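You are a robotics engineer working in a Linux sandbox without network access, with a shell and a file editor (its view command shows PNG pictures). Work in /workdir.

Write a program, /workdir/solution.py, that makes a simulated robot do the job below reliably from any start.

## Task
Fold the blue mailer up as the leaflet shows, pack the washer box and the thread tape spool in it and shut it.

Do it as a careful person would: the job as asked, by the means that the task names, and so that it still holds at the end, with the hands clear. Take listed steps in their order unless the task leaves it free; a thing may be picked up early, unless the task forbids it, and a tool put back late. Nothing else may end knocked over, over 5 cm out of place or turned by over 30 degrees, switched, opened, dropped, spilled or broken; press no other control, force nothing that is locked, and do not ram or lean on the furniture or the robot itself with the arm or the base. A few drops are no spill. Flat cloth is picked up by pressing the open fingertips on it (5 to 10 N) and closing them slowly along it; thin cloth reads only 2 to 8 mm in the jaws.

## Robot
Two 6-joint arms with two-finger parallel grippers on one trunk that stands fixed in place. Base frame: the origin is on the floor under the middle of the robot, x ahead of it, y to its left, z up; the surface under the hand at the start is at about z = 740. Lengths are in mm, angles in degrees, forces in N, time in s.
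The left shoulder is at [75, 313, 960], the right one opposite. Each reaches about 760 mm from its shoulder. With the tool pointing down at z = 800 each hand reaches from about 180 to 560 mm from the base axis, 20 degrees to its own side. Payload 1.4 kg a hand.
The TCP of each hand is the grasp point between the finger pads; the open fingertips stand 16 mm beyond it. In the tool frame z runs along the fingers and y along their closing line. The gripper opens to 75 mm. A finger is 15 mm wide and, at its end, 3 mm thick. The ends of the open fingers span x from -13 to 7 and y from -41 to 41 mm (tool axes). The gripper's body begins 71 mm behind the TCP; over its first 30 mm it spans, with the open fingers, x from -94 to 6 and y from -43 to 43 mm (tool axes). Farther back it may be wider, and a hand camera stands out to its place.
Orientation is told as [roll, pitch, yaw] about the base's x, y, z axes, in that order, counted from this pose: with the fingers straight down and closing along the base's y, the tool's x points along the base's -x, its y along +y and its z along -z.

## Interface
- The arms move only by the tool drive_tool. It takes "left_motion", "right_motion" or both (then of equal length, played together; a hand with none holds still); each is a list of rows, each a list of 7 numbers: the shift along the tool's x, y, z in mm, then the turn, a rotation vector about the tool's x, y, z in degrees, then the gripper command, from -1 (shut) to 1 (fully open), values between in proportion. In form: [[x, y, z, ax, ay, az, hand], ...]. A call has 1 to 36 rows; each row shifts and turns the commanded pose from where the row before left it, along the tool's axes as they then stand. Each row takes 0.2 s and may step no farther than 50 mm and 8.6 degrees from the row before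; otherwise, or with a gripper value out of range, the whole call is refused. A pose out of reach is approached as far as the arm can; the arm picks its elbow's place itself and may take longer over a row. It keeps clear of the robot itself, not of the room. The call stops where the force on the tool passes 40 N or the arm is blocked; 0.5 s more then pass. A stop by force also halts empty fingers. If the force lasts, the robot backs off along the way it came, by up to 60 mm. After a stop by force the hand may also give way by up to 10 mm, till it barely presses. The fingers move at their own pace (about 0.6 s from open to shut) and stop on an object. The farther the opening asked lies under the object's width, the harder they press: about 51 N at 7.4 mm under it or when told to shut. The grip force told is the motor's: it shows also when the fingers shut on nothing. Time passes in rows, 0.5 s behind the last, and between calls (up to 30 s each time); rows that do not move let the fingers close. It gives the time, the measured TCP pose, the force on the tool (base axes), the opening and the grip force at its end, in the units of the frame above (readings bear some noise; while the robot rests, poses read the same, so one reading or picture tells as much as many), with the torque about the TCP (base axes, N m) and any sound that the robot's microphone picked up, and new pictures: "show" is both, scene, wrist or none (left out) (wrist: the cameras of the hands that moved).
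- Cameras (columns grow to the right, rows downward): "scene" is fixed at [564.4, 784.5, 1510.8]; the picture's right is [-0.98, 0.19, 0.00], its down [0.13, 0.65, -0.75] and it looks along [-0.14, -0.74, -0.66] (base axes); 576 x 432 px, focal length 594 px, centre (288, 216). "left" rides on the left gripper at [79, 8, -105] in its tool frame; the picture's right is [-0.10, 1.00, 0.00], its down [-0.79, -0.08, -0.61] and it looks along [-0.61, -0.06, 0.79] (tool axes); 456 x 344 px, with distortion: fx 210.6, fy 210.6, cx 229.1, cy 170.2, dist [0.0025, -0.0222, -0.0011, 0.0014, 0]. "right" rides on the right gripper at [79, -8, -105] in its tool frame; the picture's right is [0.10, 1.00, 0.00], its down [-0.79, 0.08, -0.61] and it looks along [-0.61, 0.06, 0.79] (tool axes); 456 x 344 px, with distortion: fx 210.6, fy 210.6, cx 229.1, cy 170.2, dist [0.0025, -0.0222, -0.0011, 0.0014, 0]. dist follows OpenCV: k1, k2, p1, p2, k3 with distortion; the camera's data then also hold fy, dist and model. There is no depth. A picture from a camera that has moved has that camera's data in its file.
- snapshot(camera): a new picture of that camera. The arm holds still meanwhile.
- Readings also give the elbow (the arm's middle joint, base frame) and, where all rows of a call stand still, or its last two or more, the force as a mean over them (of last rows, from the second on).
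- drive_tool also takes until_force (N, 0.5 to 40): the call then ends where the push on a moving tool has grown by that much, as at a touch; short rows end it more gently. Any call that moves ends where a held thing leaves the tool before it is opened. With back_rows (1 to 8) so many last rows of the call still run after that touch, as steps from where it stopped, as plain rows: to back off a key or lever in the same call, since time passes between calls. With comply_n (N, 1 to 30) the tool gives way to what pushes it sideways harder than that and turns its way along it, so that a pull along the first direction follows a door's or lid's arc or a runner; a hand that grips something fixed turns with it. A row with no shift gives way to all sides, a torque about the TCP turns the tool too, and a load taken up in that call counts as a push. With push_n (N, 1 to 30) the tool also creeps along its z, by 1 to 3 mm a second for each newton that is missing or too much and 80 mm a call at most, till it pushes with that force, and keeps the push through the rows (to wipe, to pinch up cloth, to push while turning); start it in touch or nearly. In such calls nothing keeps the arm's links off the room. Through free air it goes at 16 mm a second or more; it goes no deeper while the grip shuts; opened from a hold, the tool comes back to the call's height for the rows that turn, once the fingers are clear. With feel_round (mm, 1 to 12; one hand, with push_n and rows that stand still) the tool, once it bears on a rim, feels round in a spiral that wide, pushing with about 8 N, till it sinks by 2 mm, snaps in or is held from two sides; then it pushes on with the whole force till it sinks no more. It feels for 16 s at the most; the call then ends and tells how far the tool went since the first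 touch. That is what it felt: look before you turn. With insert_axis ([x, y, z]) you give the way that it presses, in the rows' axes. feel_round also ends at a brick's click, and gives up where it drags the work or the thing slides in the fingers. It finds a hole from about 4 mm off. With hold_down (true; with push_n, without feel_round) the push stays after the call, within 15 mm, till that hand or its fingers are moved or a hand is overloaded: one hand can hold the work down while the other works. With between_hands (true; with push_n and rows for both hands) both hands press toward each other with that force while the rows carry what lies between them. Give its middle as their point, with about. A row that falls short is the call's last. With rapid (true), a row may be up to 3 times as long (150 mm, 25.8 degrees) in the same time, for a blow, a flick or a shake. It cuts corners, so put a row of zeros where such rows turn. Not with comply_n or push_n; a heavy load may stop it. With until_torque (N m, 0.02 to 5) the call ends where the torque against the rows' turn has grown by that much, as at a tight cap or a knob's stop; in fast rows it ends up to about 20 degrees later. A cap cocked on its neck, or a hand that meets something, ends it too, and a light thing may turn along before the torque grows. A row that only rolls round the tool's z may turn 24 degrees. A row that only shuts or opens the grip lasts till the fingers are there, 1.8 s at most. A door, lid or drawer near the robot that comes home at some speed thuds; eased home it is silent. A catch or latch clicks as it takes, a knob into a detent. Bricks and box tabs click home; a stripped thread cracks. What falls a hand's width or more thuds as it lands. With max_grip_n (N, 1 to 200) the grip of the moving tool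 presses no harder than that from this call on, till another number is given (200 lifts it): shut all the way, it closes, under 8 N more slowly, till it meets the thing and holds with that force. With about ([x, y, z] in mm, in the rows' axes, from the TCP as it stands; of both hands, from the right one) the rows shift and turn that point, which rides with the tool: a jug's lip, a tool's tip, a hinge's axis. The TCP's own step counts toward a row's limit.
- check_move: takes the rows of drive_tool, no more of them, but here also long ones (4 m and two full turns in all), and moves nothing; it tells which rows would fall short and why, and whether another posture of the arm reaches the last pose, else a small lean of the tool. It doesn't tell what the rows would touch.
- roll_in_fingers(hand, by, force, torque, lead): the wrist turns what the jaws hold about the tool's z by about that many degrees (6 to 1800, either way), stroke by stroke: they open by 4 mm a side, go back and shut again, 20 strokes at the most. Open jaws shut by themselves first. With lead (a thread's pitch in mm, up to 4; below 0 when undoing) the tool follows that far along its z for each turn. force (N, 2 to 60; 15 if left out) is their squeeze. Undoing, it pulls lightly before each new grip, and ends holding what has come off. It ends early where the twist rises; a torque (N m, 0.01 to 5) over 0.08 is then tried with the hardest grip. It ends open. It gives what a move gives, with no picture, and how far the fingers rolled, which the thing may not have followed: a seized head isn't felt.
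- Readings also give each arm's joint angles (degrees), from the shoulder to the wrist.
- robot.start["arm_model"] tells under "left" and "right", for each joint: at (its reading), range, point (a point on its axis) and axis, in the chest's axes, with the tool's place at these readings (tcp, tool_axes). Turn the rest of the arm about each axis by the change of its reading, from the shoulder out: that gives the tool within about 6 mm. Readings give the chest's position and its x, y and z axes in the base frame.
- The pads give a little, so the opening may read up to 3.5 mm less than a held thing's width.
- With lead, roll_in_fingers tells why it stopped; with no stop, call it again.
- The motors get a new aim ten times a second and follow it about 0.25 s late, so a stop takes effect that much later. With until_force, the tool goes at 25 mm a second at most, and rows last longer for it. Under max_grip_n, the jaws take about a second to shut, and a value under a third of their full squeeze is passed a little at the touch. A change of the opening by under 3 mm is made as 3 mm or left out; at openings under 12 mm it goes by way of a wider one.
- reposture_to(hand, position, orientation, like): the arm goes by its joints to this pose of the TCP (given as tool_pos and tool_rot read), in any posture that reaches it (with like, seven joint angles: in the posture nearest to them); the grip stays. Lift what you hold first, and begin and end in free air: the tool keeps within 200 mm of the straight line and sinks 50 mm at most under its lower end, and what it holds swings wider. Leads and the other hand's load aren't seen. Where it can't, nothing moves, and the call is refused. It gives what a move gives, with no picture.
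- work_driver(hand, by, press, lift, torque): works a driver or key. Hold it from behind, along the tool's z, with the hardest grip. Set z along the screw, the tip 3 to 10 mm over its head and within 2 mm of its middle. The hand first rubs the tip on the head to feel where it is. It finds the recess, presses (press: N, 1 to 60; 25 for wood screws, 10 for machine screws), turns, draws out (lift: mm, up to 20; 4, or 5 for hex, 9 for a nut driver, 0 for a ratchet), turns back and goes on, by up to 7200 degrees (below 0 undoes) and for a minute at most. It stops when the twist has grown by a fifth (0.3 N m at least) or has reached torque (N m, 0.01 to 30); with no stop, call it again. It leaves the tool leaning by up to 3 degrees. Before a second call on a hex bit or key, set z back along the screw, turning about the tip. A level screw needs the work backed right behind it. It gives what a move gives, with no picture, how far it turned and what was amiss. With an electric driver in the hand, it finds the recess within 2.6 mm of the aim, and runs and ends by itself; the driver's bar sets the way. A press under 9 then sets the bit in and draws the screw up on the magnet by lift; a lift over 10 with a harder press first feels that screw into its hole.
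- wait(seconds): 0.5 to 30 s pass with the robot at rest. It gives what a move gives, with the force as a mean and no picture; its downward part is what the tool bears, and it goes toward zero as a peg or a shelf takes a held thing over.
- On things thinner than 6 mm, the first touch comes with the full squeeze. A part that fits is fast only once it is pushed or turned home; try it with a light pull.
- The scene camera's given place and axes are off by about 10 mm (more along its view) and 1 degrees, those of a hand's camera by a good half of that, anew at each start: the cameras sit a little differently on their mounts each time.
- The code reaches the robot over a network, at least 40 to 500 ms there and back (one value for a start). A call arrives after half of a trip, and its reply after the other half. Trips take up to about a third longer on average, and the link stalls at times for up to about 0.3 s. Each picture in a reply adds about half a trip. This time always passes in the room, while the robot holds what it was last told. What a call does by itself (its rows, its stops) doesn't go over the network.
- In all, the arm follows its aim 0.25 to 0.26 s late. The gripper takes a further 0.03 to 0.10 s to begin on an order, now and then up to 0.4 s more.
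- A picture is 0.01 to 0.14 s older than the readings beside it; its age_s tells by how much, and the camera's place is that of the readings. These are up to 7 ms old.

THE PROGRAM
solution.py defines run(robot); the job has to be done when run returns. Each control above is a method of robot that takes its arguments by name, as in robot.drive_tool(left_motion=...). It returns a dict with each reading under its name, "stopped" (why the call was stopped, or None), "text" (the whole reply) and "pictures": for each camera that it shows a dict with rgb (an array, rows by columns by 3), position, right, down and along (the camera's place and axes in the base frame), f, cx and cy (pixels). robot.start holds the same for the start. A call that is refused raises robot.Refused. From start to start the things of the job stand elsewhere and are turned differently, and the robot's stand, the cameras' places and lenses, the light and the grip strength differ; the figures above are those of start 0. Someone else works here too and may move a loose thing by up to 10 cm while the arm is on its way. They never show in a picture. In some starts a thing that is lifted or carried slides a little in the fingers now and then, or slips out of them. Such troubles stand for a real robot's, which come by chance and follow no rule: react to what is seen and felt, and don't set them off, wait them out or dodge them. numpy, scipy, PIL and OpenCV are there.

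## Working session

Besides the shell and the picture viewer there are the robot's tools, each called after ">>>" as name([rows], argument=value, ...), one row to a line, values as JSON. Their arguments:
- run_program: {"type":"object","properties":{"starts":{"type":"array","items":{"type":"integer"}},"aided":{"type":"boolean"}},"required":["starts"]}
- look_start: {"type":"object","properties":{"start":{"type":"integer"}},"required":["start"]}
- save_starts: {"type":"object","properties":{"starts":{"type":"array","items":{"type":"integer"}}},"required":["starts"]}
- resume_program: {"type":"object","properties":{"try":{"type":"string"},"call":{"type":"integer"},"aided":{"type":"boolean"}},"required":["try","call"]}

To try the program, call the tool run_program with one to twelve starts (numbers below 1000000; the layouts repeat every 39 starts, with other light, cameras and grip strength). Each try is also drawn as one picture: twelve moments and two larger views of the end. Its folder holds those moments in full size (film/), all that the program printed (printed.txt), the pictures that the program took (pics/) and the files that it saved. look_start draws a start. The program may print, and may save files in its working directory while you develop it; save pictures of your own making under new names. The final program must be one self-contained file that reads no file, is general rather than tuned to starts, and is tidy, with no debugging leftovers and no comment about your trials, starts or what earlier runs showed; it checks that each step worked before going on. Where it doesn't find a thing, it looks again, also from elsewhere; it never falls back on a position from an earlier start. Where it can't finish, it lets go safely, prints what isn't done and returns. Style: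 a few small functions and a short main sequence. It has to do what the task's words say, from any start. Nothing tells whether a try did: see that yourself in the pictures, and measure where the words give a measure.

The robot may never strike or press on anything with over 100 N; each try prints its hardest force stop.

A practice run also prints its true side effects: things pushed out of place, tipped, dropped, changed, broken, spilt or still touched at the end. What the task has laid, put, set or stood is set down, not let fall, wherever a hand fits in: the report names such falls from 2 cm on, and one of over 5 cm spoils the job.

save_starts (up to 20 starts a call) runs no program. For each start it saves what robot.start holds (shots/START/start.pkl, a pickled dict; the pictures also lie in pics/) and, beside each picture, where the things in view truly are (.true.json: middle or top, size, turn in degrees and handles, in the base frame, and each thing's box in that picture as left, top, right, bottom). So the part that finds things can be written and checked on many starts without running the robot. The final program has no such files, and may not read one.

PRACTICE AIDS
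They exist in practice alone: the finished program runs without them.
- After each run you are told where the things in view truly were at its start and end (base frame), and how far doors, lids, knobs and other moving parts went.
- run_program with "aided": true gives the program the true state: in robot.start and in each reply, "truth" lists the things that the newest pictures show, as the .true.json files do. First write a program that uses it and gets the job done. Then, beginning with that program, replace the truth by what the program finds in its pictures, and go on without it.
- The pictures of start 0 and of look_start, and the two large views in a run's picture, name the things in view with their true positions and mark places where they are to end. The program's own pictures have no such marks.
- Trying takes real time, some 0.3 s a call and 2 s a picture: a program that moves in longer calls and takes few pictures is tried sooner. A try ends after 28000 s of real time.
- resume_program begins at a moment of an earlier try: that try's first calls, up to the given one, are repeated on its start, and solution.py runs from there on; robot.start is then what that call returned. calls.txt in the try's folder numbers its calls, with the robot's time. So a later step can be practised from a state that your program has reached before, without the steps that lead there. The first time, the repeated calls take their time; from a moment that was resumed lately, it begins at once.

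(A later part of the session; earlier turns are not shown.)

```bash
cd /workdir; cat dev/kit.py dev/ops.py
```

```text
import pickle, os
from scipy.optimize import least_squares
np.set_printoptions(precision=1,suppress=True,linewidth=200)
def pix(p,X):
    x=X[...,0]/X[...,2]; y=X[...,1]/X[...,2]
    if 'dist' in p:
        k1,k2,p1,p2,k3=p['dist']; r2=np.minimum(x*x+y*y,2.2); g=1+k1*r2+k2*r2**2+k3*r2**3
        x,y=x*g+2*p1*x*y+p2*(r2+2*x*x), y*g+p1*(r2+2*y*y)+2*p2*x*y
    return np.stack([p['cx']+p['f']*x,p['cy']+p.get('fy',p['f'])*y],-1)
tf=apply
def se3(v): return frame(Rotation.from_rotvec(v[3:]).as_matrix(),v[:3])
NOM={'left':se3([79.2,7.7,-104.2,-0.4964,-0.5475,1.6017]),'right':se3([79.2,-7.8,-104.4,-0.5337,-0.4839,1.4153])}
def fingerpts(half=37.5):
    ZA=np.array([14,8,0,-10,-20,-30,-40.]); ZB=np.array([13,8,0,-10,-20,-30,-40.])
    A=[3.42,4.5,5.92,7.65,11.58,15.82,19.99];B=[-6.64,-12.42,-20.61,-28.76,-37.15,-45.61,-54.0]; P=[];D=[];O=[]
    for s in(-1,1):
        for z in np.arange(14,-40,-2.):
            f=lambda z:np.array([6,s*(half+np.interp(-z,-ZA,A)),z]); P.append(f(z));D.append(f(z-1)-f(z));O.append([0,s,0])
        for z in np.arange(13,-40,-2.):
            f=lambda z:np.array([np.interp(-z,-ZB,B),s*(half+2.54*(16-z)/56),z]); P.append(f(z));D.append(f(z-1)-f(z));O.append([0,-s,0])
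        for y in (1,1.5,2,1,1.5,2): P.append([6,s*(half+y),16]);D.append([0,1,0]);O.append([0,0,1])
    return np.array(P),np.array(D),np.array(O,float)
def calib(p,h):
    P,D,O=fingerpts(); v=np.zeros(6); PR=np.r_[[1/5.]*3,[1/.01]*3]
    img=cv2.GaussianBlur(p['rgb'].astype(np.float32).max(-1),(0,0),.6)
    for W in (25,25,15,8,4,3,2,2):
        Ci=inv(NOM[h]@se3(v)); u=pix(p,tf(Ci,P)); e=pix(p,tf(Ci,P+.3*D))-u
        n=np.c_[e[:,1],-e[:,0]]; n/=np.linalg.norm(n,axis=1)[:,None]; n*=np.sign(((pix(p,tf(Ci,P+O*.3))-u)*n).sum(1))[:,None]
        s=np.arange(-W-3,W+3.1,.5); U=u[:,None]+s[None,:,None]*n[:,None]; q=map_coordinates(img,[U[...,1],U[...,0]],order=1,mode='nearest')
        g=(q[:,7:-5]-q[:,5:-7])*(q[:,12:]>q[:,:-12]*1.4+10)*(q[:,:-12]<100); i=g.argmax(1); ii=np.clip(i,1,g.shape[1]-2)
        a_,b_,c_=[g[np.arange(len(i)),ii+k] for k in(-1,0,1)]; r=s[6:-6][i]+np.clip(.25*(a_-c_)/np.minimum(a_-2*b_+c_,-1e-6),-.25,.25)
        m=u+r[:,None]*n; ok=g.max(1)>6
        res=lambda v:((pix(p,tf(inv(NOM[h]@se3(v)),P))-m)*n).sum(1)
        for it in range(4):
            r=res(v); J=np.stack([(res(v+np.eye(6)[j]*1e-4)-r)/1e-4 for j in range(6)],1); w=ok/(1+(r/(W/(3+it)))**2)/max(1,W/3)**2
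            v=v-np.linalg.solve(J.T@(J*w[:,None])+np.diag(PR**2),J.T@(w*r)+PR**2*v)
    print('calib',h,v*[1,1,1,57,57,57],ok.sum(),'%.2f'%np.median(abs(r[ok])))
    return NOM[h]@se3(v)
def samples():
    polys=[np.array(v[3],np.float32) for v in PANELS.values()]
    P=[];N=[]
    for q in polys:
        for a,b in zip(q,np.roll(q,-1,0)):
            L=np.linalg.norm(b-a); d=(b-a)/L; n=np.array([d[1],-d[0]])
            k=int(L//4)
            for t in (np.arange(k)+.5)/max(k,1):
                x=a+t*(b-a)
                if all(cv2.pointPolygonTest(r,tuple(map(float,x+n*s)),False)<0 for r in polys for s in(1.5,6)): P.append([*x,THICK]);N.append([*n,0])
    return np.array(P),np.array(N)
def flatfit(p,C,sig=(25,15,8,4,3,3)):
    P,N=samples()
    f=cv2.GaussianBlur(p['rgb'].astype(np.float32),(0,0),.6); b=(f[...,2]-f[...,0])/(f[...,2]+f[...,0]+20); d=f[...,2]-f[...,0]
    for W in sig:
      for rep in range(2):
        Ci=inv(C); X=tf(Ci,P); u=pix(p,X); e=pix(p,tf(Ci,P+np.cross([0,0,1],N)*.5))-u
        n=np.c_[e[:,1],-e[:,0]]; n/=np.linalg.norm(n,axis=1)[:,None]; n*=np.sign(((pix(p,tf(Ci,P+N*.5))-u)*n).sum(1))[:,None]
        s=np.arange(-W-3,W+3.1,.5); U=u[:,None]+s[None,:,None]*n[:,None]
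        v=map_coordinates(b,[U[...,1],U[...,0]],order=1,cval=np.nan); dv=map_coordinates(d,[U[...,1],U[...,0]],order=1,cval=np.nan)
        ok=(v[:,:-12]>.12)&(v[:,12:]<-.08); g=np.where(ok,np.nan_to_num(dv[:,5:-7]-dv[:,7:-5]),0)*np.exp(-(s[6:-6]/W)**2/2)
        i=g.argmax(1); good=(g.max(1)>3)&(X[:,2]>20); r=s[6:-6][i]
        ii=np.clip(i,1,g.shape[1]-2); a_,b_,c_=[g[np.arange(len(i)),ii+k] for k in(-1,0,1)]; r=r+np.clip(.25*(a_-c_)/np.minimum(a_-2*b_+c_,-1e-6),-.25,.25)
        J=np.stack([((pix(p,tf(inv(C@se3(np.eye(6)[k]*h)),P))-u)*n).sum(1)/h for k,h in enumerate([.1]*3+[1e-4]*3)],1)
        w=good*1.
        for it in range(5):
            x=np.linalg.solve(J.T@(J*w[:,None])+np.diag([1e-2]*3+[300]*3)*W/3,J.T@(w*r)); w=good/(1+((r-J@x)/(W/4))**2)
        C=C@se3(x)
    return C,good.sum(),np.median(abs((r-J@x)[good]))
short=lambda n:n.replace('blue mailer ','').replace('right ','R').replace('left ','L').replace(' wall','').replace('wall ','').replace(' ','')
NAMES={S+a:b+S for S in 'LR' for a,b in (('frontear','fear'),('backear','bear'),('outer','outer'),('top','top'),('inner','inner'),('lidwing','wing'))}|{'tuckflap':'flap','lidflap':'flap'}
class Bot:
    def __init__(s,robot):
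        s.r=robot; s.last=robot.start; s.n=0; s.L=Arm('left',s.last); s.R=Arm('right',s.last); s.ang={}; s.mount=dict(NOM); s.M=np.eye(4); s.tilt=0; s.truth(s.last); s.log=[]
    def truth(s,rep):
        s.fresh=set()
        for t in rep.get('truth') or []:
            if 'now' in t: s.ang[NAMES.get(short(t['name']),short(t['name']))]=t['now']; s.fresh.add(NAMES.get(short(t['name']),short(t['name'])))
            if t['name']=='blue mailer': s.Mt=frame(turn(UP,t['yaw']),[*t['centre'][:2],740]); s.tm=t
        if s.n==0: s.M=s.Mt
    def hinges(s):
        print('      ',' '.join('%s=%.0f'%kv+'?'*(kv[0] not in s.fresh) for kv in sorted(s.ang.items()) if abs(kv[1])>2.5),s.tm['centre'],s.tm['yaw'],s.tm['tilt'],flush=True)
    def see(s,cam='scene'):
        s.n+=1; rep=s.r.snapshot(camera=cam); s.truth(rep); s.hinges(); s.keep(rep); return rep['pictures'][cam]
    def look(s,tag=''):
        f=set()
        for c in ('left','right','scene'):
            s.n+=1; rep=s.r.snapshot(camera=c); s.truth(rep); f|=s.fresh; s.keep(rep)
        s.fresh=f; print('look',tag,s.n); s.hinges(); s.M=s.Mt; s.save(s.n,True)
    def wait(s,t): s.n+=1; s.hear(s.r.wait(seconds=t))
    def hear(s,rep):
        for l in rep['text'].split('\n'):
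            if l and not l.startswith(('time_s','left_','right_','chest','left joints','right joints')): print('  TEXT',s.n,l[:150],[k for k in rep if not k.startswith(('left_','right_','chest'))])
    def keep(s,rep):
        for c,p in rep['pictures'].items():
            pickle.dump(dict(cam=c,pic=p,q={a.hand:a.q for a in(s.L,s.R)},mis={a.hand:a.misreading for a in(s.L,s.R)},op={a.hand:a.opening for a in(s.L,s.R)},mount=s.mount,ang=dict(s.ang),fresh=set(s.fresh),tm=s.tm),open('v%03d_%s.pkl'%(s.n,c),'wb'))
    def move(s,ways,tag='',**k):
        n=max(len(w) for w in ways.values()); rows={a:[] for a in ways}
        for i in range(n):
            aims={a:w[min(i,len(w)-1)] for a,w in ways.items()}; c=max(a.count(m) for a,m in aims.items())
            for a,m in aims.items():
                if leeway(a.hand,m.pose)<0: print('  !leeway',a.hand,inverse(a.hand,m.pose))
                rows[a]+=a.rows(m,c)
        N=len(next(iter(rows.values())))
        for i in range(0,N,36):
            kk=dict(k)
            if i+36<N: kk.pop('show',None)
            s.last=s.r.drive_tool(**{a.hand+'_motion':r[i:i+36] for a,r in rows.items()},**kk); s.n+=1
            for a in(s.L,s.R): a.read(s.last)
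            s.hear(s.last)
            bad=[(k_,v) for k_,v in s.last.items() if 'out of reach' in k_]
            if s.last['stopped'] or bad:
                print('  !!',s.last['stopped'],bad)
                old={a:a.aim for a in(s.L,s.R)}
                for a in (s.L,s.R): a.restart(a.aim.gap)
                if 'left the tool' in str(s.last['stopped']): return s.move({a:[old[a]] for a in old},tag,**k)
                for a in (s.L,s.R): s.rep(a,'STOP')
                s.see(); raise SystemExit
        if tag is not None:
            s.rep(next(iter(ways)),tag)
        if k.get('show'): s.truth(s.last); s.hinges(); s.keep(s.last)
        s.save(s.n,True)
    def rep(s,a,tag):
        T=inv(s.M)@a.pose(); W=inv(s.M)@a.aim.pose
        print('#%d'%s.n,tag,a.hand[0],'p',T[:3,3],'e',T[:3,3]-W[:3,3],'r',rotvec(T[:3,:3]@W[:3,:3].T).round(),'F',s.M[:3,:3].T@a.exerted(),'o',a.opening,'g',a.squeeze,flush=True)
    def at(s,p,R,gap=None,force=(0,0,0),torque=(0,0,0),pace=30): return Aim(s.M@frame(R,p),gap,s.M[:3,:3]@force,s.M[:3,:3]@torque,pace)
    def go(s,a,*aims,**k): s.move({a:list(aims)},**k)
    def parked(s,a): return Aim(frame(pointing([0,0,-1],[-1,0,0]),[270,360*SIDE[a.hand],930]),75,pace=45)
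    def park(s,*arms): s.move({a:[Aim(frame(a.aim.pose[:3,:3],[*a.aim.pose[:2,3],max(a.aim.pose[2,3],900)])),s.parked(a)] for a in arms},tag=None)
    def calibrate(s,arms):
        V=[]
        for a in arms:
            d=s.M[:2,3]-[60,300*SIDE[a.hand]]; H=turn(UP,np.degrees(np.arctan2(d[1],d[0])))
            for i,(p,z,x) in enumerate((([-10,0,130],[.1,0,-1],[-1,0,0]),([0,-20,90],[.1,-.45,-1],[-.4,1,0]),([0,20,90],[.1,.45,-1],[-.4,-1,0]),([-20,0,80],[.5,0,-1],[-1,0,0]))):
                s.go(a,Aim(frame(H@pointing(z,x),s.M[:3,3]+H@p),75,pace=45),tag=None); s.n+=1; rep=s.r.snapshot(camera=a.hand); pic=rep['pictures'][a.hand]; s.keep(rep)
                if i==0: s.mount[a.hand]=calib(pic,a.hand)
                C,n,r=flatfit(pic,inv(s.M)@a.pose()@inv(TIP)@s.mount[a.hand])
                if n>80: V.append((a,a.q,C@inv(s.mount[a.hand])@TIP))
            s.park(a)
        def res(v):
            M=s.M@twist([*v[12:14],0,0,0,v[14]]); o=[]
            for a,q,m in V:
                D=inv(forward(a.hand,q+v[(a is s.R)*6:][:6])[0])@M@m; o+=[*D[:3,3],*rotvec(D[:3,:3])*4]
            return np.r_[o,v[:12]/1.5,v[12:]*[2,2,3]]
        r=least_squares(res,np.zeros(15),loss='soft_l1'); v=r.x; print('offsets',v,len(V),'rms %.1f'%r.fun[:-15].std())
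        s.L.misreading,s.R.misreading=v[:6],v[6:12]
        for a in(s.L,s.R): a.aim.pose=forward(a.hand,a.wanted+a.misreading)[0]
    def save(s,name,quiet=False):
        r,s.r=s.r,None; pickle.dump((dict({k:v for k,v in s.__dict__.items() if k!='hinges'},L=s.L.__dict__|{'aim':s.L.aim.__dict__},R=s.R.__dict__|{'aim':s.R.aim.__dict__},last=None)),open('st_%s.pkl'%name,'wb')); s.r=r
        if not quiet: print('== saved',name,'call',s.n)
def resume(robot,path):
    d=pickle.load(open('/workdir/runs/'+path,'rb')); b=Bot.__new__(Bot); b.__dict__=d; b.r=robot; b.last=robot.start
    for k in 'LR':
        a=Arm.__new__(Arm); a.__dict__=d[k]; m=Aim.__new__(Aim); m.__dict__=a.aim; a.aim=m; setattr(b,k,a)
    b.ang={NAMES.get(k,k):v for k,v in b.ang.items()}; b.fresh=set()
    return b
HAND={1:'R',-1:'L'}
def aim(F,p,wrist,camera,gap=0,other=None,force=(0,0,0),torque=(0,0,0),pace=20):
    A=F[:3,:3]; R=pointing(-A@wrist,A@camera); p=apply(F,p)
    if other is not None: p=p+R[:,1]*np.sign(R[:,1]@A@other)*gap/2
    return Aim(frame(R,p),gap,A@force,np.linalg.det(A)*A@torque,pace)
def back_off(a,d,gap=None,pace=35): return Aim(a.pose@frame(p=[0,0,-d]),a.gap if gap is None else gap,pace=pace)
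def shifted(a,d,gap=None,pace=35): return Aim(frame(p=d)@a.pose,a.gap if gap is None else gap,pace=pace)
def sided(M,s): return M@np.diag([s,1,1,1])
def walled(M,s,w,th): return sided(M,s)@frame(np.array([[1,0,0],[0,-w*sin(th),w*cos(th)],[0,cos(th),sin(th)]]),[0,w*53.9,1.5])
arm=lambda b,s:getattr(b,HAND[s])
def home(M,s): return aim(sided(M,s),[190,-50,150],[.62,-.2,.75],[0,-1,0],75,pace=40)
def go_home(b,s,*via): b.go(arm(b,s),*via,home(b.W,s),tag=None)
def hold(b,a,F,p,wrist,camera,N=10):
    at=lambda z,**k:aim(F,[*p,z],wrist,camera,**k)
    b.go(a,shifted(at(12),[0,0,110]),at(30),at(9),at(5,force=[0,0,-N]),tag='hold')
ray=lambda a:np.array([0,-cos(a),sin(a)])
def swing(b,top=116):
    L,R,M=b.L,b.R,b.M; x=-48
    hold(b,R,M,[55,84],[.3,.68,.66],[1,0,0],N=11)
    def hook(al,F=0):
        n=np.array([0,sin(al),cos(al)])
        return aim(M,np.array([x,53.9,1.5])+165.8*ray(al)-1.5*n-25*ray(max(al,55)),ray(55),[-1,0,0],55,UP,F*n,pace=14)
    a=hook(0); o=lambda d,**k:shifted(a,M[:3,:3]@d,**k)
    b.go(L,shifted(aim(M,[x,-110,0],ray(80),[-1,0,0],55),[0,0,150],pace=40),o([0,-28,45]),o([0,-28,-6],pace=15),o([0,0,-6],pace=10),*[hook(al,.6+al/130) for al in np.linspace(10,top,10)],tag='top')
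    b.wait(3); b.go(L,hook(100),hook(85),hook(72),tag=None)
    b.go(R,shifted(R.aim,[0,0,6],pace=8),back_off(shifted(R.aim,[0,0,12]),60),home(b.W,1),tag=None)
def wall_grip(M,s,th,gap=0,press=0,T=0,tilt=38,pace=14):
    F=walled(M,s,-1,th); down=F[:3,:3].T@[0,0,-press]
    return aim(F,[44,0,34],[sin(tilt),0,cos(tilt)],[1,0,0],gap,force=down,torque=np.array([-T,0,0])+np.cross([0,0,-34],down),pace=pace)
def tipped(M,al): return M@frame(p=[0,53.9,1.5])@frame(turn([-1,0,0],al))@frame(p=[0,-53.9,-1.5])
def lower(b,tilt=24):
    L,M,W=b.L,b.M,b.W@frame(turn(UP,24)); G=lambda M,th,**k:wall_grip(M,-1,th,tilt=tilt,**k)
    g=lambda al,phi,**k:G(tipped(M,al),phi-al,**k)
    b.go(L,g(66,64,gap=55),g(66,64,gap=20),g(66,64),g(66,64),tag='pinch')
    b.go(L,*[g(al,62,press=1) for al in (50,35,20)],g(0,65,press=2,T=100),g(0,85,press=2,T=130),tag='low')
    D=inv(M)@W; v=np.r_[D[:3,3],rotvec(D[:3,:3])]
    b.go(L,*[G(M@twist(v*t),85,press=2,T=130) for t in (.25,.5,.75,1)],tag='carry')
    b.go(L,*[G(W,th,press=1+th/50,T=2.1*th) for th in (100,115,128,140)],show='both',tag='top'); b.wait(11)
    b.M=b.W@frame(turn(UP,-10)); b.go(L,G(W,115,T=100,press=1),G(W,88,press=1),G(b.M,88,press=1),G(b.M,85),tag=None); leave(b,-1)
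def overfold_back(b,top=140):
    a=b.R; M=b.M; rest=max(b.ang['back'],47)
    def at(th,gap=0,T=0,out=0,pace=14):
        F=walled(M,1,1,th); down=F[:3,:3].T@[0,0,-T/108-1*(T>0)]
        return aim(F,[104+out,0,33+out/4],[sin(30),0,cos(30)],[-1,0,0],gap,force=down,torque=np.array([-T,0,0])+np.cross([0,0,-33],down),pace=pace)
    t0=rest+10
    b.go(a,at(80,45,out=90,pace=40),at(t0,45,out=45,pace=30),at(t0,45,pace=20),at(t0),at(t0),tag='pinch')
    b.go(a,*[at(th,T=4*(th-max(rest,th/2))) for th in np.linspace(t0+15,top,5)],show='both',tag='top'); b.wait(11)
    b.go(a,at(110,T=100),at(84),at(84,30),at(84,30,out=45,pace=30),at(84,30,out=90,pace=40),home(b.W,1),tag=None)
def take(b,s):
    a=arm(b,s); g=wall_grip(b.M,s,b.ang['front'],gap=36,pace=20)
    b.go(a,shifted(back_off(g,70),[0,0,50],pace=40),back_off(g,45),g,wall_grip(b.M,s,b.ang['front']),wall_grip(b.M,s,88,press=1),wall_grip(b.W,s,88,press=2),tag='take'); b.M=b.W
def leave(b,s):
    a=arm(b,s); g=wall_grip(b.M,s,85,gap=30)
    go_home(b,s,Aim(a.aim.pose),Aim(a.aim.pose,30),back_off(g,45),shifted(back_off(g,70),[0,0,50]))
def ear(b,s,w,top=150):
    a=arm(b,s); F=walled(b.M,s,w,b.ang['back'] if w>0 else 88); r=36
    def at(th,f=0,o=0,up=0,pace=14):
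        n=np.array([-sin(th),cos(th),0]); c=np.array([85+r*cos(th),r*sin(th),np.interp(th,[60,130],[17,17 if w<0 else 8])])-(5+o)*n
        return aim(F,c,[sin(35),np.interp(th,[0,60,150],[-.05,0.05,.45]),cos(35)],[-1,0,0],0,force=f*n-[0,0,f*.35*(th>95)],pace=pace)
    b.go(a,back_off(at(0,o=12),90,pace=40),back_off(at(0,o=12),40),at(0,o=12),*[at(th,f=th/62) for th in np.linspace(20,top,7)],show='both',tag='ear'); b.wait(6)
    b.go(a,at(top-25,f=1),at(105),at(85,o=8),back_off(at(85,o=8),80),tag=None)
u2=lambda a:np.array([cos(a),0,sin(a)])
def chain(al,ga,d=32): return np.array([88.2,0,1.5])+58*u2(al)+7*u2(al+ga/2)+d*u2(al+ga)+2*u2(al+ga-90)
def hem_aim(F,p,tau,gap,force=(0,0,0),pace=12,lean=32):
    w=u2(90-tau)
    return aim(F,p,w*cos(lean)+[0,-sin(lean),0],[0,-1,0],gap,u2(-tau),force,pace=pace)
def roll(b,s,stages,**k):
    F=sided(b.M,s)
    for ga,r,d in stages:
        P,Q=chain(90,ga,d),np.array([90,0,r]); d=P-Q
        b.go(arm(b,s),hem_aim(F,P,np.degrees(np.arctan2(d[2],-d[0])),norm(d),[-1.2*(ga<90),0,-ga/50]),tag='roll%d'%ga,**k)
def raise_side(b,s):
    a,h=arm(b,s),arm(b,-s); F=sided(b.M,s)
    rolled=lambda t:b.M@frame(p=[-s*88.2,0,8*t])@frame(turn([0,-s,0],15*t))@frame(p=[s*88.2,0,0])
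    b.go(h,wall_grip(rolled(.5),-s,88),wall_grip(rolled(1),-s,88),tag=None)
    P=chain(20,15,40)
    b.go(a,hem_aim(F,P+[70,0,25],58,0,pace=40),hem_aim(F,P+[40,0,-4],58,0,pace=25),hem_aim(F,P,58,0,pace=20),tag=None)
    b.go(h,wall_grip(rolled(.5),-s,88),wall_grip(b.M,-s,88,press=3),tag=None)
    b.go(a,*[hem_aim(F,chain(al,ga,42),55,g,al/80*u2(al+ga+90)) for al,ga,g in ((36,14,0),(52,15,20),(68,16,40),(84,20,54))],tag='raise')
def lid_aim(M,s,th,gap,out=0,pace=20): return aim(walled(M,s,1,th),[62+out,0,112+out/3],[sin(70),0,cos(70)],[0,0,1],gap,pace=pace)
def steady_lid(b,s):
    b.go(arm(b,s),lid_aim(b.M,s,88,70,out=95,pace=40),lid_aim(b.M,s,80,70,out=80),lid_aim(b.M,s,80,70),lid_aim(b.M,s,84,8),lid_aim(b.M,s,92,8),show='both',tag='lid')
def hem_pinch(b,s):
    a=arm(b,s); F=sided(b.M,s)
    at=lambda g,z,f=1,pace=12:hem_aim(F,[86.7-g if g else 83,0,z],0,g,[0,f/4,-f],pace=pace)
    b.go(a,at(30,24),at(36,15),at(38,4,3),show='wrist',tag='floor',max_grip_n=12)
    z=apply(inv(F),a.pose()[:3,3])[2]+5
    b.go(a,at(38,z,0),show='wrist',tag='up')
    b.go(a,at(24,z,0),at(12,z,0),at(0,z,0),at(0,z,0),at(0,z,0),show='wrist',tag='pinch')
    for n in (20,30,45):
        if a.opening>11: b.go(a,at(0,z,0),at(0,z,0),show='wrist',tag='pinch%d'%n,max_grip_n=n)
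    b.go(a,at(0,z,20),show='wrist',tag='down'); b.wait(2); b.see(a.hand)
    b.go(a,at(0,z,8),at(18,z,4),show='wrist',tag='18')
    b.go(a,hem_aim(F,[38,0,14],0,66),hem_aim(F,[38,0,85],0,66,pace=25),tag=None,max_grip_n=200)
def ridge(b,s):
    a=arm(b,s); F=sided(b.M,s)
    top=lambda z,f=0,pace=20:aim(F,[80,0,z],[0,-sin(14),cos(14)],[1,0,0],0,force=[0,f/8,-f],pace=pace)
    b.go(a,top(85),top(63,2,10),top(61,24),show='wrist',tag='ridge'); b.wait(1.5)
    go_home(b,s,top(62,2),top(100))
def free_lid(b,s):
    go_home(b,s,lid_aim(b.M,s,88,60),lid_aim(b.M,s,88,60,out=95,pace=30))
ROLL=((45,50,40),(70,48,40),(100,45,39),(115,42,38),(130,38,37),(145,33,36),(160,30,32))
def tab(b):
    a=b.ang
    for S in 'LR':
        al,be,ga=a['outer'+S],a['top'+S],a['inner'+S]; p=np.array([88.2,0,1.5])+58*u2(al)+7*u2(al+be)+58.9*u2(al+be+ga); print('   '+S+' %.1f %.1f %.1f x %.1f z %.2f'%(al,be,ga,p[0],p[2]),end='')
    print(' back',a['back'],'front',a['front'],b.last['time_s'],b.tm['centre'],b.tm['yaw'])
def lidded(M,s,la): return walled(M@frame(p=[0,0,58]),s,1,90+la)
def flapped(M,s,la,ph): return lidded(M,s,la)@frame(turn([-1,0,0],ph),[0,0,104.7])
TILT=65; FT=55
def lid_grip(M,s,la,gap=0,out=0,press=0,pace=20):
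    w=u2(90-TILT); return aim(lidded(M,s,la),[59,0,28]+out*w,w,[0,0,-1],gap,force=[0,0,-press],pace=pace)
def flap_grip(M,s,la,ph,gap=0,out=0,press=0,pace=20):
    w=u2(90-45); F=flapped(M,s,la,ph); return aim(F,[44,0,22]+out*w,w,[1,0,0],gap,force=F[:3,:3].T@[0,0,-press],pace=pace)
def lean(b): return b.ang['lid']+b.ang['back']-90
def grasped(b,h,pose):
    b.holder=h.hand; b.grip=inv(pose)@b.M; follow(b)
def follow(b):
    T=(b.L if b.holder=='left' else b.R).pose()@b.grip
    b.M=frame(turn(UP,np.degrees(np.arctan2(T[1,0],T[0,0]))),[*T[:2,3],740])
def work(b,a,*aims,**k):
    h=b.L if a is b.R else b.R; base=h.aim.load-getattr(h,'bracing',0); ways=[]
    for m in aims:
        F=m.load[:3]; Fh=F*[1,1,0]; p=m.pose[:3,3]; q=apply(inv(b.M),p)
        h.bracing=-np.r_[Fh,np.cross(p-h.aim.pose[:3,3],Fh)+np.cross(b.M[:3,1]*(q[1]-54),F-Fh)]
        ways.append(Aim(h.aim.pose,None,*np.split(base+h.bracing,2),pace=m.pace))
    b.move({a:list(aims),h:ways},**k); follow(b)
def hold_lid(b,s):
    g=lambda la=lean(b),*a,**k:lid_grip(b.M,s,la,*a,**k); h=arm(b,s)
    b.go(h,g(gap=56,out=125,pace=40),g(gap=56,pace=25),g(),g(0,press=3),g(0,press=3),tag='lid',max_grip_n=200); grasped(b,h,h.aim.pose)
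def hold_flap(b,s):
    g=lambda *a,**k:flap_grip(b.M,s,lean(b),b.ang['flap'],*a,**k); h=arm(b,s)
    b.go(h,g(40,out=70,pace=40),g(40),g(),g(press=5),g(press=5),tag='flapgrip',max_grip_n=200); grasped(b,h,h.aim.pose)
def release(b,s,d,gap=36):
    a=arm(b,s); o=Aim(a.aim.pose,gap); go_home(b,s,Aim(a.aim.pose),o,back_off(o,d))
def wing(b,s,top=160):
    a=arm(b,s)
    def at(th,gap=0,o=0,r=35,pace=14,f=0):
        n=np.array([-sin(th),cos(th),0]); c=np.array([77+r*cos(th),r*sin(th),np.interp(th,[90,150],[48,36])])-(1.5+o+np.interp(th,[0,80,100],[4,3,0]))*n
        if gap is None: gap=c[1]+2
        return aim(lidded(b.M,s,lean(b)),c,[sin(TILT),np.interp(th,[0,60,95,135],[.14,.25,.25,.05]),cos(TILT)],[0,0,-1],gap,[0,-1,0],force=f*n*[1,th<100,0],pace=pace)
    work(b,a,back_off(at(0,o=14),50,pace=40),at(0,o=14,pace=20),at(20,f=.9),at(40,f=1.7),show='wrist',tag='w40')
    work(b,a,at(60,f=2.3),at(78,46,f=2.9),show='wrist',tag='w78')
    work(b,a,at(95,46,f=3.3),at(115,41,f=3),at(135,29,f=2),show='wrist',tag='w135')
    work(b,a,at(150,None,r=32),at(top,None,r=31),show='wrist',tag='wing'); b.wait(6)
    work(b,a,at(135,32,f=1),at(110,43),at(85,46,o=6),back_off(at(85,46,o=6),45),home(b.W,s),tag=None)
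def flap(b,s=1,top=102):
    a=arm(b,s); r=42
    def at(ph,o=0,f=0,pace=14):
        n=np.array([0,cos(ph),-sin(ph)]); c=np.array([25,r*sin(ph),104.7+r*cos(ph)])-(5+o)*n; t=np.interp(ph,[0,90],[42,24])
        return aim(lidded(b.M,s,lean(b)),c,[sin(t),.12,cos(t)],[1,0,0],0,force=f*n,pace=pace)
    def reached():
        p=apply(inv(lidded(b.M,s,lean(b))),a.pose()[:3,3]); return np.degrees(np.arctan2(p[1],p[2]-104.7)+5/r),np.hypot(p[1],p[2]-104.7)
    work(b,a,back_off(at(0,o=16),55,pace=40),at(0,o=16,pace=20),at(10,f=.5),show='wrist',tag='f10')
    ph=10; extra=0
    for i in range(12):
        goal=min(top,ph+22); work(b,a,at(goal,f=goal/18+extra),show='wrist',tag='f%d'%goal)
        ph,rr=reached(); extra=np.clip(extra+(goal-ph)/15,-2,4); print('   reached %.0f r %.0f extra %.1f'%(ph,rr,extra))
        if ph>top-6: break
    b.wait(4); b.see(a.hand)
    work(b,a,at(80,f=2),at(55,o=8),back_off(at(55,o=8),50),home(b.W,s),tag=None)
def straddle(M,s,la,ph,gap=None,d=(28,28),f=0,pace=12,lift=0):
    I=np.eye(4); P=apply(flapped(I,1,la,ph),[0,-1.5,d[0]]); Q=apply(lidded(I,1,la),[0,-1.5,104.7-d[1]]); c=Q-P
    w=unit([0,-max(c[2],0),c[1]])
    return aim(sided(M,s),P+lift*w,w+[np.interp(la,[0,45],[.45,.15]),0,0],[1,0,0],gap or norm(c),[0,1,0],force=[0,0,-f],pace=pace)
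def tuck(b,s=1):
    a=arm(b,s); S=lambda *v,**k:straddle(b.M,s,*v,**k); ph=b.ang['flap']
    b.go(a,shifted(S(0,ph,50,lift=25),b.M[:3,:3]@[s*60,-30,10],pace=40),S(0,ph,50,lift=18,pace=25),S(0,ph,50,f=.5),S(8,ph+12,50,f=2),S(18,ph+16,50,f=2.5),show='both',tag='t18')
    b.go(a,S(30,ph+15,52,f=2.6),S(42,ph+13,52,f=2.5),show='both',tag='t42')
    b.go(a,S(49,85,f=3),S(50,98,f=3.5),show='both',tag='t50')
    b.go(a,S(52,114,f=3.5),show='both',tag='t52')
    b.go(a,S(60,115,f=3.5),show='both',tag='t60')
    b.go(a,S(68,110,f=3.5),show='both',tag='t68')
def lidst(b):
    a=b.ang; print('      ',' '.join('%s=%.0f'%(k,a[k])+'?'*(k not in b.fresh) for k in ('lid','flap','wingL','wingR','back')),b.tm['centre'],b.tm['yaw'],b.tm['tilt'],'M',b.M[:2,3],'%.1f'%np.degrees(np.arctan2(b.M[1,0],b.M[0,0])),b.last['time_s'])
def shut(b,s=1):
    a=arm(b,s)
    at=lambda la,gap,f,lean=28,lift=0:aim(sided(b.M,s),apply(lidded(np.eye(4),1,la),[0,-1.5-lift,80]),[.15,-sin(lean),cos(lean)],[1,0,0],gap,[0,-1,0],force=[0,0,-f],pace=12)
    b.go(a,at(74,48,1.5),at(82,52,2.5),show='both',tag='s82')
    b.go(a,at(90,52,4),at(91,52,7),show='both',tag='s90'); b.wait(9); b.see('right')
    go_home(b,s,at(90,52,2),at(90,52,0,lift=10),at(90,52,0,lift=60))
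```

View /workdir/tmp/a.png

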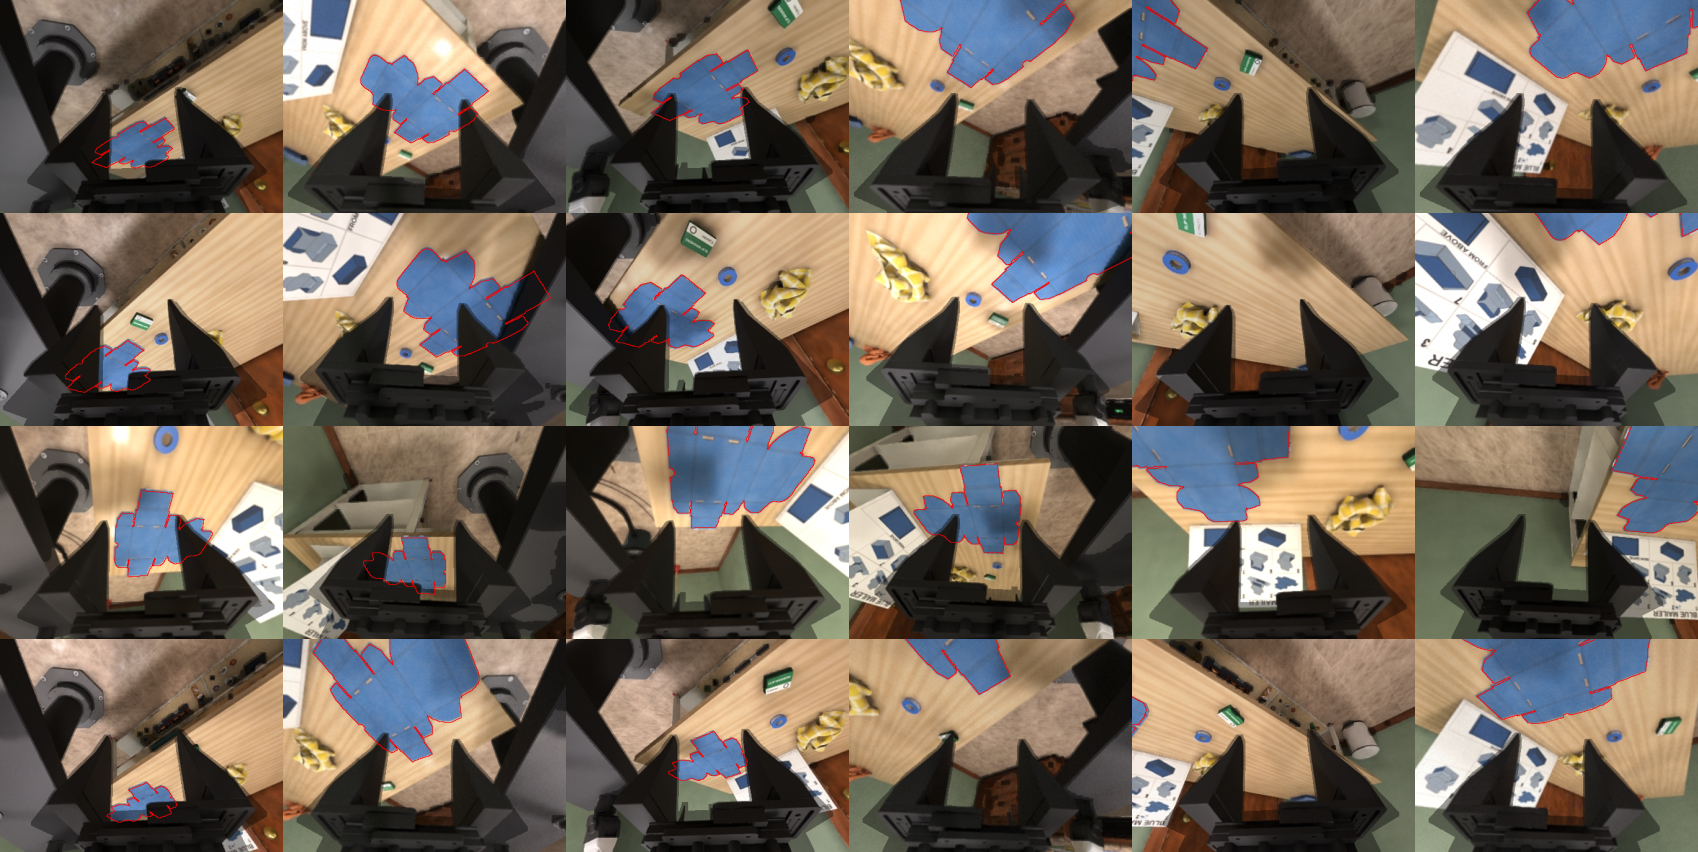

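```bash
cd /workdir; cat dev/lay.py; python3 dev/lay.py 2>&1 | tail -45; cat dev/e29.py; cat dev/t14.py; cat dev/chk.py dev/dry.py; cat dev/mk.sh; cat dev/vm.py
```

```text
import json,glob,pickle,cv2,numpy as np
ims=[]
for k in range(39):
    T={}
    for f in glob.glob('/workdir/shots/%d/**/*.true.json'%k,recursive=True):
        d=json.load(open(f)); d=d if isinstance(d,list) else d.get('things',d)
        for t in d: T[t['name']]=t
    g=lambda n:(np.round(T[n]['centre'][:2]).astype(int).tolist(),int(T[n].get('yaw',0))) if n in T else None
    s=pickle.load(open('/workdir/shots/%d/start.pkl'%k,'rb'))
    print(k,g('blue mailer'),'W',g('washer box'),'S',g('thread tape spool'),'Lf',g('leaflet'),[n for n in T if not n.startswith(('blue m','washer box','thread tape','leaflet'))],np.round(s['pictures']['scene']['position']).astype(int).tolist())
    im=s['pictures']['scene']['rgb'][...,::-1].copy(); im=cv2.resize(im,None,fx=.5,fy=.5,interpolation=cv2.INTER_AREA); cv2.putText(im,str(k),(3,16),0,.6,(0,0,255),2); ims.append(im)
ims.append(ims[0]*0)
for j in range(2): cv2.imwrite('/workdir/tmp/lay%d.png'%j,np.vstack([np.hstack(ims[j*20+i:j*20+i+5]) for i in range(0,20,5)]))
0 ([364, 16], -137) W ([567, 229], -178) S ([633, 96], 35) Lf None [] [564, 784, 1511]
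1 ([354, -14], -127) W ([596, 192], 37) S ([620, 75], 23) Lf None [] [555, 759, 1514]
2 ([339, -33], -106) W ([510, 216], -42) S ([591, 116], 61) Lf None [] [767, 620, 1453]
3 ([441, -101], -108) W ([575, 253], -99) S ([660, 172], 64) Lf None [] [727, 653, 1562]
4 ([519, -269], 121) W ([595, 117], 22) S ([679, -20], 55) Lf None [] [874, 576, 1394]
5 ([301, -83], -118) W ([473, 161], -131) S ([521, 74], 30) Lf None [] [739, 678, 1354]
6 ([299, -219], -46) W ([492, 168], 30) S ([506, 47], 63) Lf None [] [405, 607, 1535]
7 ([354, -116], -115) W ([561, 156], 29) S ([671, 116], 45) Lf None [] [661, 791, 1882]
8 ([454, -163], 119) W ([559, 99], -47) S ([618, -4], 59) Lf None [] [564, 600, 1560]
9 ([386, 10], -135) W ([566, 293], -117) S ([629, 184], 45) Lf None [] [608, 898, 1422]
10 ([355, -5], -106) W ([520, 244], 136) S ([595, 122], 8) Lf None [] [593, 844, 1372]
11 ([315, -202], -135) W ([522, 64], 63) S ([559, -28], 45) Lf None [] [418, 566, 1632]
12 ([251, -128], -139) W ([430, 102], -136) S ([528, 100], 54) Lf None [] [468, 552, 1668]
13 ([313, -136], -72) W ([462, 164], -13) S ([561, 83], 40) Lf None [] [703, 480, 1586]
14 ([286, -195], -156) W ([489, 172], 140) S ([529, 52], 54) Lf None [] [664, 575, 1580]
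15 ([342, -252], -101) W ([477, 71], 105) S ([543, 7], 38) Lf None [] [836, 408, 1538]
16 ([313, -158], -143) W ([473, 117], -73) S ([598, 27], 34) Lf None [] [610, 807, 1811]
17 ([330, -77], -124) W ([499, 156], -113) S ([537, 76], 18) Lf None [] [821, 829, 1801]
18 ([421, -96], -135) W ([581, 189], 152) S ([665, 78], 45) Lf None [] [754, 785, 1384]
19 ([378, -156], -104) W ([542, 63], 133) S ([667, 50], 38) Lf None [] [851, 869, 1738]
20 ([359, -55], -130) W ([575, 137], -140) S ([627, 17], 41) Lf None [] [566, 606, 1352]
21 ([360, -64], -157) W ([484, 232], 34) S ([549, 150], 56) Lf None [] [400, 835, 1375]
22 ([244, -131], -135) W ([404, 137], 151) S ([488, 42], 45) Lf ([554, -441], -135) [] [587, 504, 1507]
23 ([378, 15], -136) W ([581, 196], -99) S ([658, 96], 23) Lf None [] [235, 1028, 2141]
24 ([295, -96], -130) W ([470, 124], 88) S ([530, -3], 36) Lf None [] [982, 773, 1698]
25 ([386, -27], -100) W ([524, 259], 74) S ([589, 122], 12) Lf None [] [-1203, -736, 2115]
26 ([530, 16], 140) W ([545, 233], 72) S ([647, 142], 33) Lf None [] [541, 712, 1558]
27 ([294, -46], -122) W ([424, 176], 146) S ([514, 58], 58) Lf None [] [-263, -298, 1564]
28 ([277, -183], -124) W ([420, 78], 25) S ([492, 35], 24) Lf None [] [717, 677, 1402]
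29 ([482, -197], -167) W ([586, 65], 23) S ([645, -26], 52) Lf None [] [551, 820, 1879]
30 ([416, -2], -166) W ([624, 252], -45) S ([690, 181], 46) Lf None [] [700, 706, 1352]
31 ([354, -127], -173) W ([492, 89], 22) S ([602, -34], 54) Lf None [] [910, 813, 1766]
32 ([312, -102], -172) W ([504, 159], -178) S ([612, 76], 40) Lf None [] [201, 618, 1635]
33 ([437, 83], -90) W ([489, 586], 142) S ([429, 409], 73) Lf None [] [255, 854, 1503]
34 ([306, -292], -122) W ([435, 47], 131) S ([553, 10], 69) Lf None [] [514, 455, 1645]
35 ([297, -203], -148) W ([425, 130], 151) S ([554, 86], 65) Lf None [] [617, 688, 1401]
36 ([421, -81], -70) W ([493, 200], 89) S ([637, 143], 47) Lf None [] [-548, -285, 2165]
37 ([244, -131], -135) W ([383, 83], 145) S ([488, 42], 45) Lf None [] [661, 599, 1495]
38 ([322, -199], -130) W ([488, 138], 106) S ([595, 34], 11) Lf None [] [1064, 387, 1382]
def survey(b):
    for tip,w,x in (([350,340,970],[-.2,0,1],[-.2,1,0]),([380,140,970],[-.2,.25,1],[-.2,1,0]),([450,260,960],[-.35,0,1],[-1,0,0])):
        b.move({a:[aim(np.diag([1,SIDE[a.hand],1,1]),tip,np.array(w),x,75,pace=45)] for a in (b.L,b.R)},tag=None)
        for a in (b.L,b.R): b.n+=1; b.keep(b.r.snapshot(camera=a.hand))
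def extra(b):
    M=b.M; W=frame(turn(UP,-90),[400,np.clip(M[1,3],-100,0),740])
    for f in (lambda s:home(W,s),lambda s:aim(sided(W,s),[130,30,110],u2(28),[0,0,-1],75,pace=40),lambda s:aim(sided(W,s),[130,0,60],u2(40)+[0,-.6,0],[0,-1,0],75,pace=40)):
        b.move({arm(b,s):[f(s)] for s in (1,-1)},tag=None)
        for a in (b.L,b.R): b.n+=1; b.keep(b.r.snapshot(camera=a.hand))
    b.park(b.L,b.R)
def swing2(b,top=116):
    L,R,M=b.L,b.R,b.M; x=-52
    hold(b,R,M,[55,84],[.55,.62,.56],[1,0,0],N=12)
    def hook(al,N=0,F=0,under=0,out=0,down=0,pace=14):
        n=np.array([0,sin(al),cos(al)]); H=np.interp(al,[0,60,116],[78,64,44])
        return aim(M,np.array([x,53.9,1.5])+(165.8+out)*ray(al)-1.5*n-under*ray(max(al,H)),ray(H),[-1,0,0],66,UP,F*n-N*ray(al)-down*UP,pace=pace)
    a=hook(0,out=9)
    b.go(L,shifted(a,[0,0,130],pace=40),shifted(a,[0,0,20],pace=25),hook(0,out=9,down=2,pace=8),show='wrist',tag='table')
    b.go(L,hook(0,N=5,down=1.5,pace=6),show='wrist',tag='edge')
    b.go(L,hook(4,N=4,F=1,pace=8),show='both',tag='a4')
    b.go(L,hook(12,N=4,F=1.3),hook(25,N=4,F=1.3),show='both',tag='a25')
    b.go(L,hook(40,N=3,F=1.3,under=6),hook(55,N=2,F=1.3,under=16),show='both',tag='a55')
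    b.go(L,hook(70,N=1,F=1.3,under=24),*[hook(al,F=1.4,under=25) for al in (85,100,top)],show='both',tag='top')
def run(robot):
    b=Bot(robot); survey(b); b.park(b.L,b.R); b.calibrate((b.L,b.R)); extra(b); b.look('cal'); b.save('cal')
    if abs(b.tm['yaw']+130)<10: swing2(b)
exec(open('/workdir/dev/dry.py').read())
def score(M,H=68,x=-55):
    out={}
    def hook(al):
        n=np.array([0,sin(al),cos(al)])
        return aim(M,np.array([x,53.9,1.5])+165.8*ray(al)-1.5*n-np.interp(al,[0,60],[14,24])*ray(max(al,H)),ray(H),[-1,0,0],75,UP)
    A={'hook':[shifted(hook(0),M[:3,:3]@[0,-20,-3])]+[hook(a) for a in (0,30,60,90,116)],
       'pinch':[wall_grip(tipped(M,al),-1,ph-al,tilt=24) for al,ph in((66,64),(35,62),(0,65),(0,85))]}
    for k,v in A.items(): out[k]=min(leeway('left',a.pose) for a in v)
    out['body']=min(body_distance(np.vstack([apply(a.pose,v) for v in HP(50).values()])).min() for v in A.values() for a in v)
    out['hold']=min(leeway('right',aim(M,[55,84,z],[.55,.62,.56],[1,0,0]).pose) for z in (5,90))
    return out
for D in (151,220,285):
  for yaw in (-122,-130,-138):
    row=[]
    for t in (140,200,260,320):
        n=np.array([.707,-.707,0]); R=turn(UP,yaw); P=n*0+np.array([.707,.707,0])*t
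        c=P+n*(D-35-(R@[-55,-112,0])@n); s=score(frame(R,c+[0,0,740])); row.append('(%3.0f,%4.0f) %3.0f %3.0f %3.0f b%3.0f'%(*c[:2],s['hook'],s['pinch'],s['hold'],s['body']))
    print(D,yaw,' | '.join(row))
for yaw in (-90,-105,-122):
    row=[]
    for y in (0,60,120):
        R=turn(UP,yaw); c=np.array([270-35-(R@[-55,-112,0])[0],y,0]); s=score(frame(R,c+[0,0,740])); row.append('(%3.0f,%4.0f) %3.0f %3.0f %3.0f b%3.0f'%(*c[:2],s['hook'],s['pinch'],s['hold'],s['body']))
    print(33,yaw,' | '.join(row))
M=frame(turn(UP,-137),[364,16,740]); a=aim(M,np.array([-48,53.9,1.5])+165.8*ray(0)-25*ray(55)+[0,-28,-7.5],ray(55),[-1,0,0],55,UP); print(body_distance(np.vstack([apply(a.pose,v) for v in HP(50).values()])).min())
import os
os.chdir('/workdir/dev')
exec(open('core.py').read()); exec(open('model.py').read()); exec(open('ops.py').read())
np.set_printoptions(precision=0,suppress=True,linewidth=200)
def handpts(gap):
    D=[0,2,8,16,26,36,46,56,72,87]; TH=[3,3.4,4.5,5.9,7.6,11.6,15.8,20,24,24]; XM=[-4,-6,-12,-20.6,-28.8,-37,-45.6,-54,-68,-68]
    P={'tip':[],'fing':[]}
    for d in np.arange(0,88,3.):
        for x in np.linspace(np.interp(d,D,XM),6,7):
            for y in (0,np.interp(d,D,TH)*np.interp(x,[np.interp(d,D,XM),6],[.5,1])):
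                for s in(-1,1): P['tip' if d<25 else 'fing'].append([x,s*(gap/2+y),-d])
    g=np.mgrid[-94:7:10,-43:44:8.6,-117:-86:10].reshape(3,-1).T; P['palm']=g
    a=np.arange(0,360,20); P['cyl']=[[-44+32*cos(t),32*sin(t),-d] for t in a for d in range(117,190,12)]
    S=np.array([[cos(t)*cos(e),sin(t)*cos(e),sin(e)] for t in a for e in(-60,-30,0,30,60)])
    P['wrist']=S*55+[-44,0,-190]; P['cam']=np.r_[S*20+[84,0,-128],np.linspace([-10,0,-150],[80,0,-135],8)]
    return {k:np.array(v,float) for k,v in P.items()}
def dist(X,poly):
    poly=np.array(poly,float); a=poly; b=np.roll(poly,-1,0); p=X[:,None,:2]
    t=np.clip(((p-a)*(b-a)).sum(-1)/((b-a)**2).sum(-1),0,1); d=np.linalg.norm(p-a-t[...,None]*(b-a),axis=-1).min(1)
    ins=(((a[:,1]>p[...,1])!=(b[:,1]>p[...,1]))&(p[...,0]<(b[:,0]-a[:,0])*(p[...,1]-a[:,1])/(b[:,1]-a[:,1]+1e-12)+a[:,0])).sum(1)%2==1
    return np.hypot(np.where(ins,0,d),np.maximum(abs(X[:,2]-1.5)-1.5,0))
def chk(hand,a,M,ang,tag='',near=12,others=()):
    H={k:apply(a.pose,v) for k,v in handpts(a.gap or 0).items()}; fr=panel_frames(ang); out=[]
    for k,X in H.items():
        L=apply(inv(M),X); r=sorted((dist(apply(inv(fr[n]),L),PANELS[n][3]).min(),n) for n in PANELS)
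        out+=['%s:%s=%.0f'%(k,n,d) for d,n in r[:3] if d<(near if k!='tip' else 5)]
        if L[:,2].min()<near and k!='tip': out.append('%s:table=%.0f'%(k,L[:,2].min()))
    X=np.vstack(list(H.values()))
    for o in others:
        Y=np.vstack([apply(o.pose,v) for v in handpts(o.gap or 0).values()]); from scipy.spatial import cKDTree; out.append('OTHER=%.0f'%cKDTree(Y).query(X)[0].min())
    print('%-10s'%tag,hand[0],inverse(hand,a.pose),'lee %.0f minx %.0f '%(leeway(hand,a.pose),X[:,0].min()),' '.join(out))
def both(**k):
    d={}
    for n,v in k.items():
        if n in PANELS: d[n]=v
        else: d[n+'R']=d[n+'L']=v
    return d
W=frame(turn(UP,-90),[400,0,740])
import os,sys
os.chdir('/workdir/dev')
for f in ('core.py','model.py','kit.py','ops.py'): exec(open(f).read())
from scipy.spatial import cKDTree
np.set_printoptions(precision=0,suppress=True,linewidth=200)
src=open('chk.py').read(); exec(src[src.index('def handpts'):src.index('def chk')]); exec(src[src.index('def both'):])
from functools import lru_cache
HP=lru_cache(None)(handpts)
class Dry(Bot):
    def __init__(s,M,ang,W=None,at=None):
        s.M=M; s.W=M if W is None else W; s.ang=dict(ang); s.n=0; s.skip=set(); s.rows=0
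        for k,h in (('L','left'),('R','right')):
            a=Arm.__new__(Arm); a.hand=h; a.aim=home(s.W,-SIDE[h]); a.opening=2.5; setattr(s,k,a)
    def wait(s,t): s.rows+=5*t
    def look(s,tag=''): pass
    def see(s,c=''): pass
    def save(s,n): pass
    def move(s,ways,tag='',**k):
        n=max(len(w) for w in ways.values()); worst={}; fr={n_:inv(s.M@T) for n_,T in panel_frames(s.ang).items()}
        def note(key,v,i):
            if v<worst.get(key,(1e9,))[0]: worst[key]=(v,i)
        for i in range(n):
            aims={a:w[min(i,len(w)-1)] for a,w in ways.items()}; c=max(a.count(m) for a,m in aims.items()); s.rows+=c
            for a,m in aims.items(): m.gap=a.aim.gap if m.gap is None else m.gap
            for t in np.linspace(0,1,min(c,7)+1)[1:]:
                H={}
                for a in (s.L,s.R):
                    m=aims.get(a,a.aim); q=(1-t)*inverse(a.hand,a.aim.pose)+t*inverse(a.hand,m.pose); T=forward(a.hand,q)[0]
                    H[a]={k_:apply(T,v) for k_,v in HP(round((1-t)*a.aim.gap+t*m.gap)).items()}
                    if a not in aims: continue
                    lee=np.minimum(q-JOINT_RANGE[:,0],JOINT_RANGE[:,1]-q); lee[2]=min(lee[2],(q[2]-22)/2); note('J%d'%(lee.argmin()+1),lee.min(),i+t)
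                    for k_,X in H[a].items():
                        note('body',body_distance(X).min(),i+t)
                        if k_!='tip': note(k_+':table',X[:,2].min()-740,i+t)
                        for p in PANELS:
                            if p not in s.skip or k_ not in('tip','fing'): note(k_+':'+p,dist(apply(fr[p],X),PANELS[p][3]).min(),i+t)
                note('other',cKDTree(np.vstack(list(H[s.L].values()))).query(np.vstack(list(H[s.R].values())))[0].min(),i+t)
            for a,m in aims.items(): a.aim=m
        lim=lambda k:60 if k in('other','body') else 10 if k[0]=='J' else 4 if k[:3] in('tip','fin') else 12
        print('%-7s'%(tag or '-'),''.join(a.hand[0] for a in ways),' '.join('%s=%.0f@%.1f'%(k_,v,i) for k_,(v,i) in worst.items() if v<lim(k_)))
def body_distance(X):
    return np.linalg.norm(np.maximum(abs(X-[30,0,855])-[120,430,40],0),axis=1)
#!/bin/bash
cd /workdir/dev; cat core.py model.py kit.py "$@" > ../solution.py; python3 -c "import ast;ast.parse(open('../solution.py').read())"
import sys,pickle,cv2,numpy as np,glob,os
# usage: vm.py run cols scale 21s 21l ...
run=glob.glob('/workdir/runs/%03d_*'%int(sys.argv[1].split('_')[0])+(sys.argv[1].split('_')[1] if '_' in sys.argv[1] else ''))[0]; cols,sc=int(sys.argv[2]),float(sys.argv[3]); ims=[]
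if os.path.exists('/workdir/tmp/a.png'): os.remove('/workdir/tmp/a.png')
for k in sys.argv[4:]:
    f=glob.glob(run+'/v%03d_%s*.pkl'%(int(k[:-1]),k[-1]))[0]; im=pickle.load(open(f,'rb'))['pic']['rgb'][...,::-1].copy()
    if k[-1]=='s':
        a=[int(v) for v in os.environ.get('CROP','110,60,490,347').split(',')]; im=cv2.resize(im[a[1]:a[3],a[0]:a[2]],(456,344),interpolation=cv2.INTER_CUBIC)
    im=(255*(im/255.)**float(os.environ.get('GAM',.8))).astype(np.uint8)
    im=cv2.resize(im,None,fx=sc,fy=sc,interpolation=cv2.INTER_CUBIC if sc>1 else cv2.INTER_AREA); cv2.putText(im,k,(3,14),0,0.5,(0,0,255),1); ims.append(im)
while len(ims)%cols: ims.append(ims[0]*0)
cv2.imwrite('/workdir/tmp/a.png',np.vstack([np.hstack(ims[i:i+cols]) for i in range(0,len(ims),cols)]))
```

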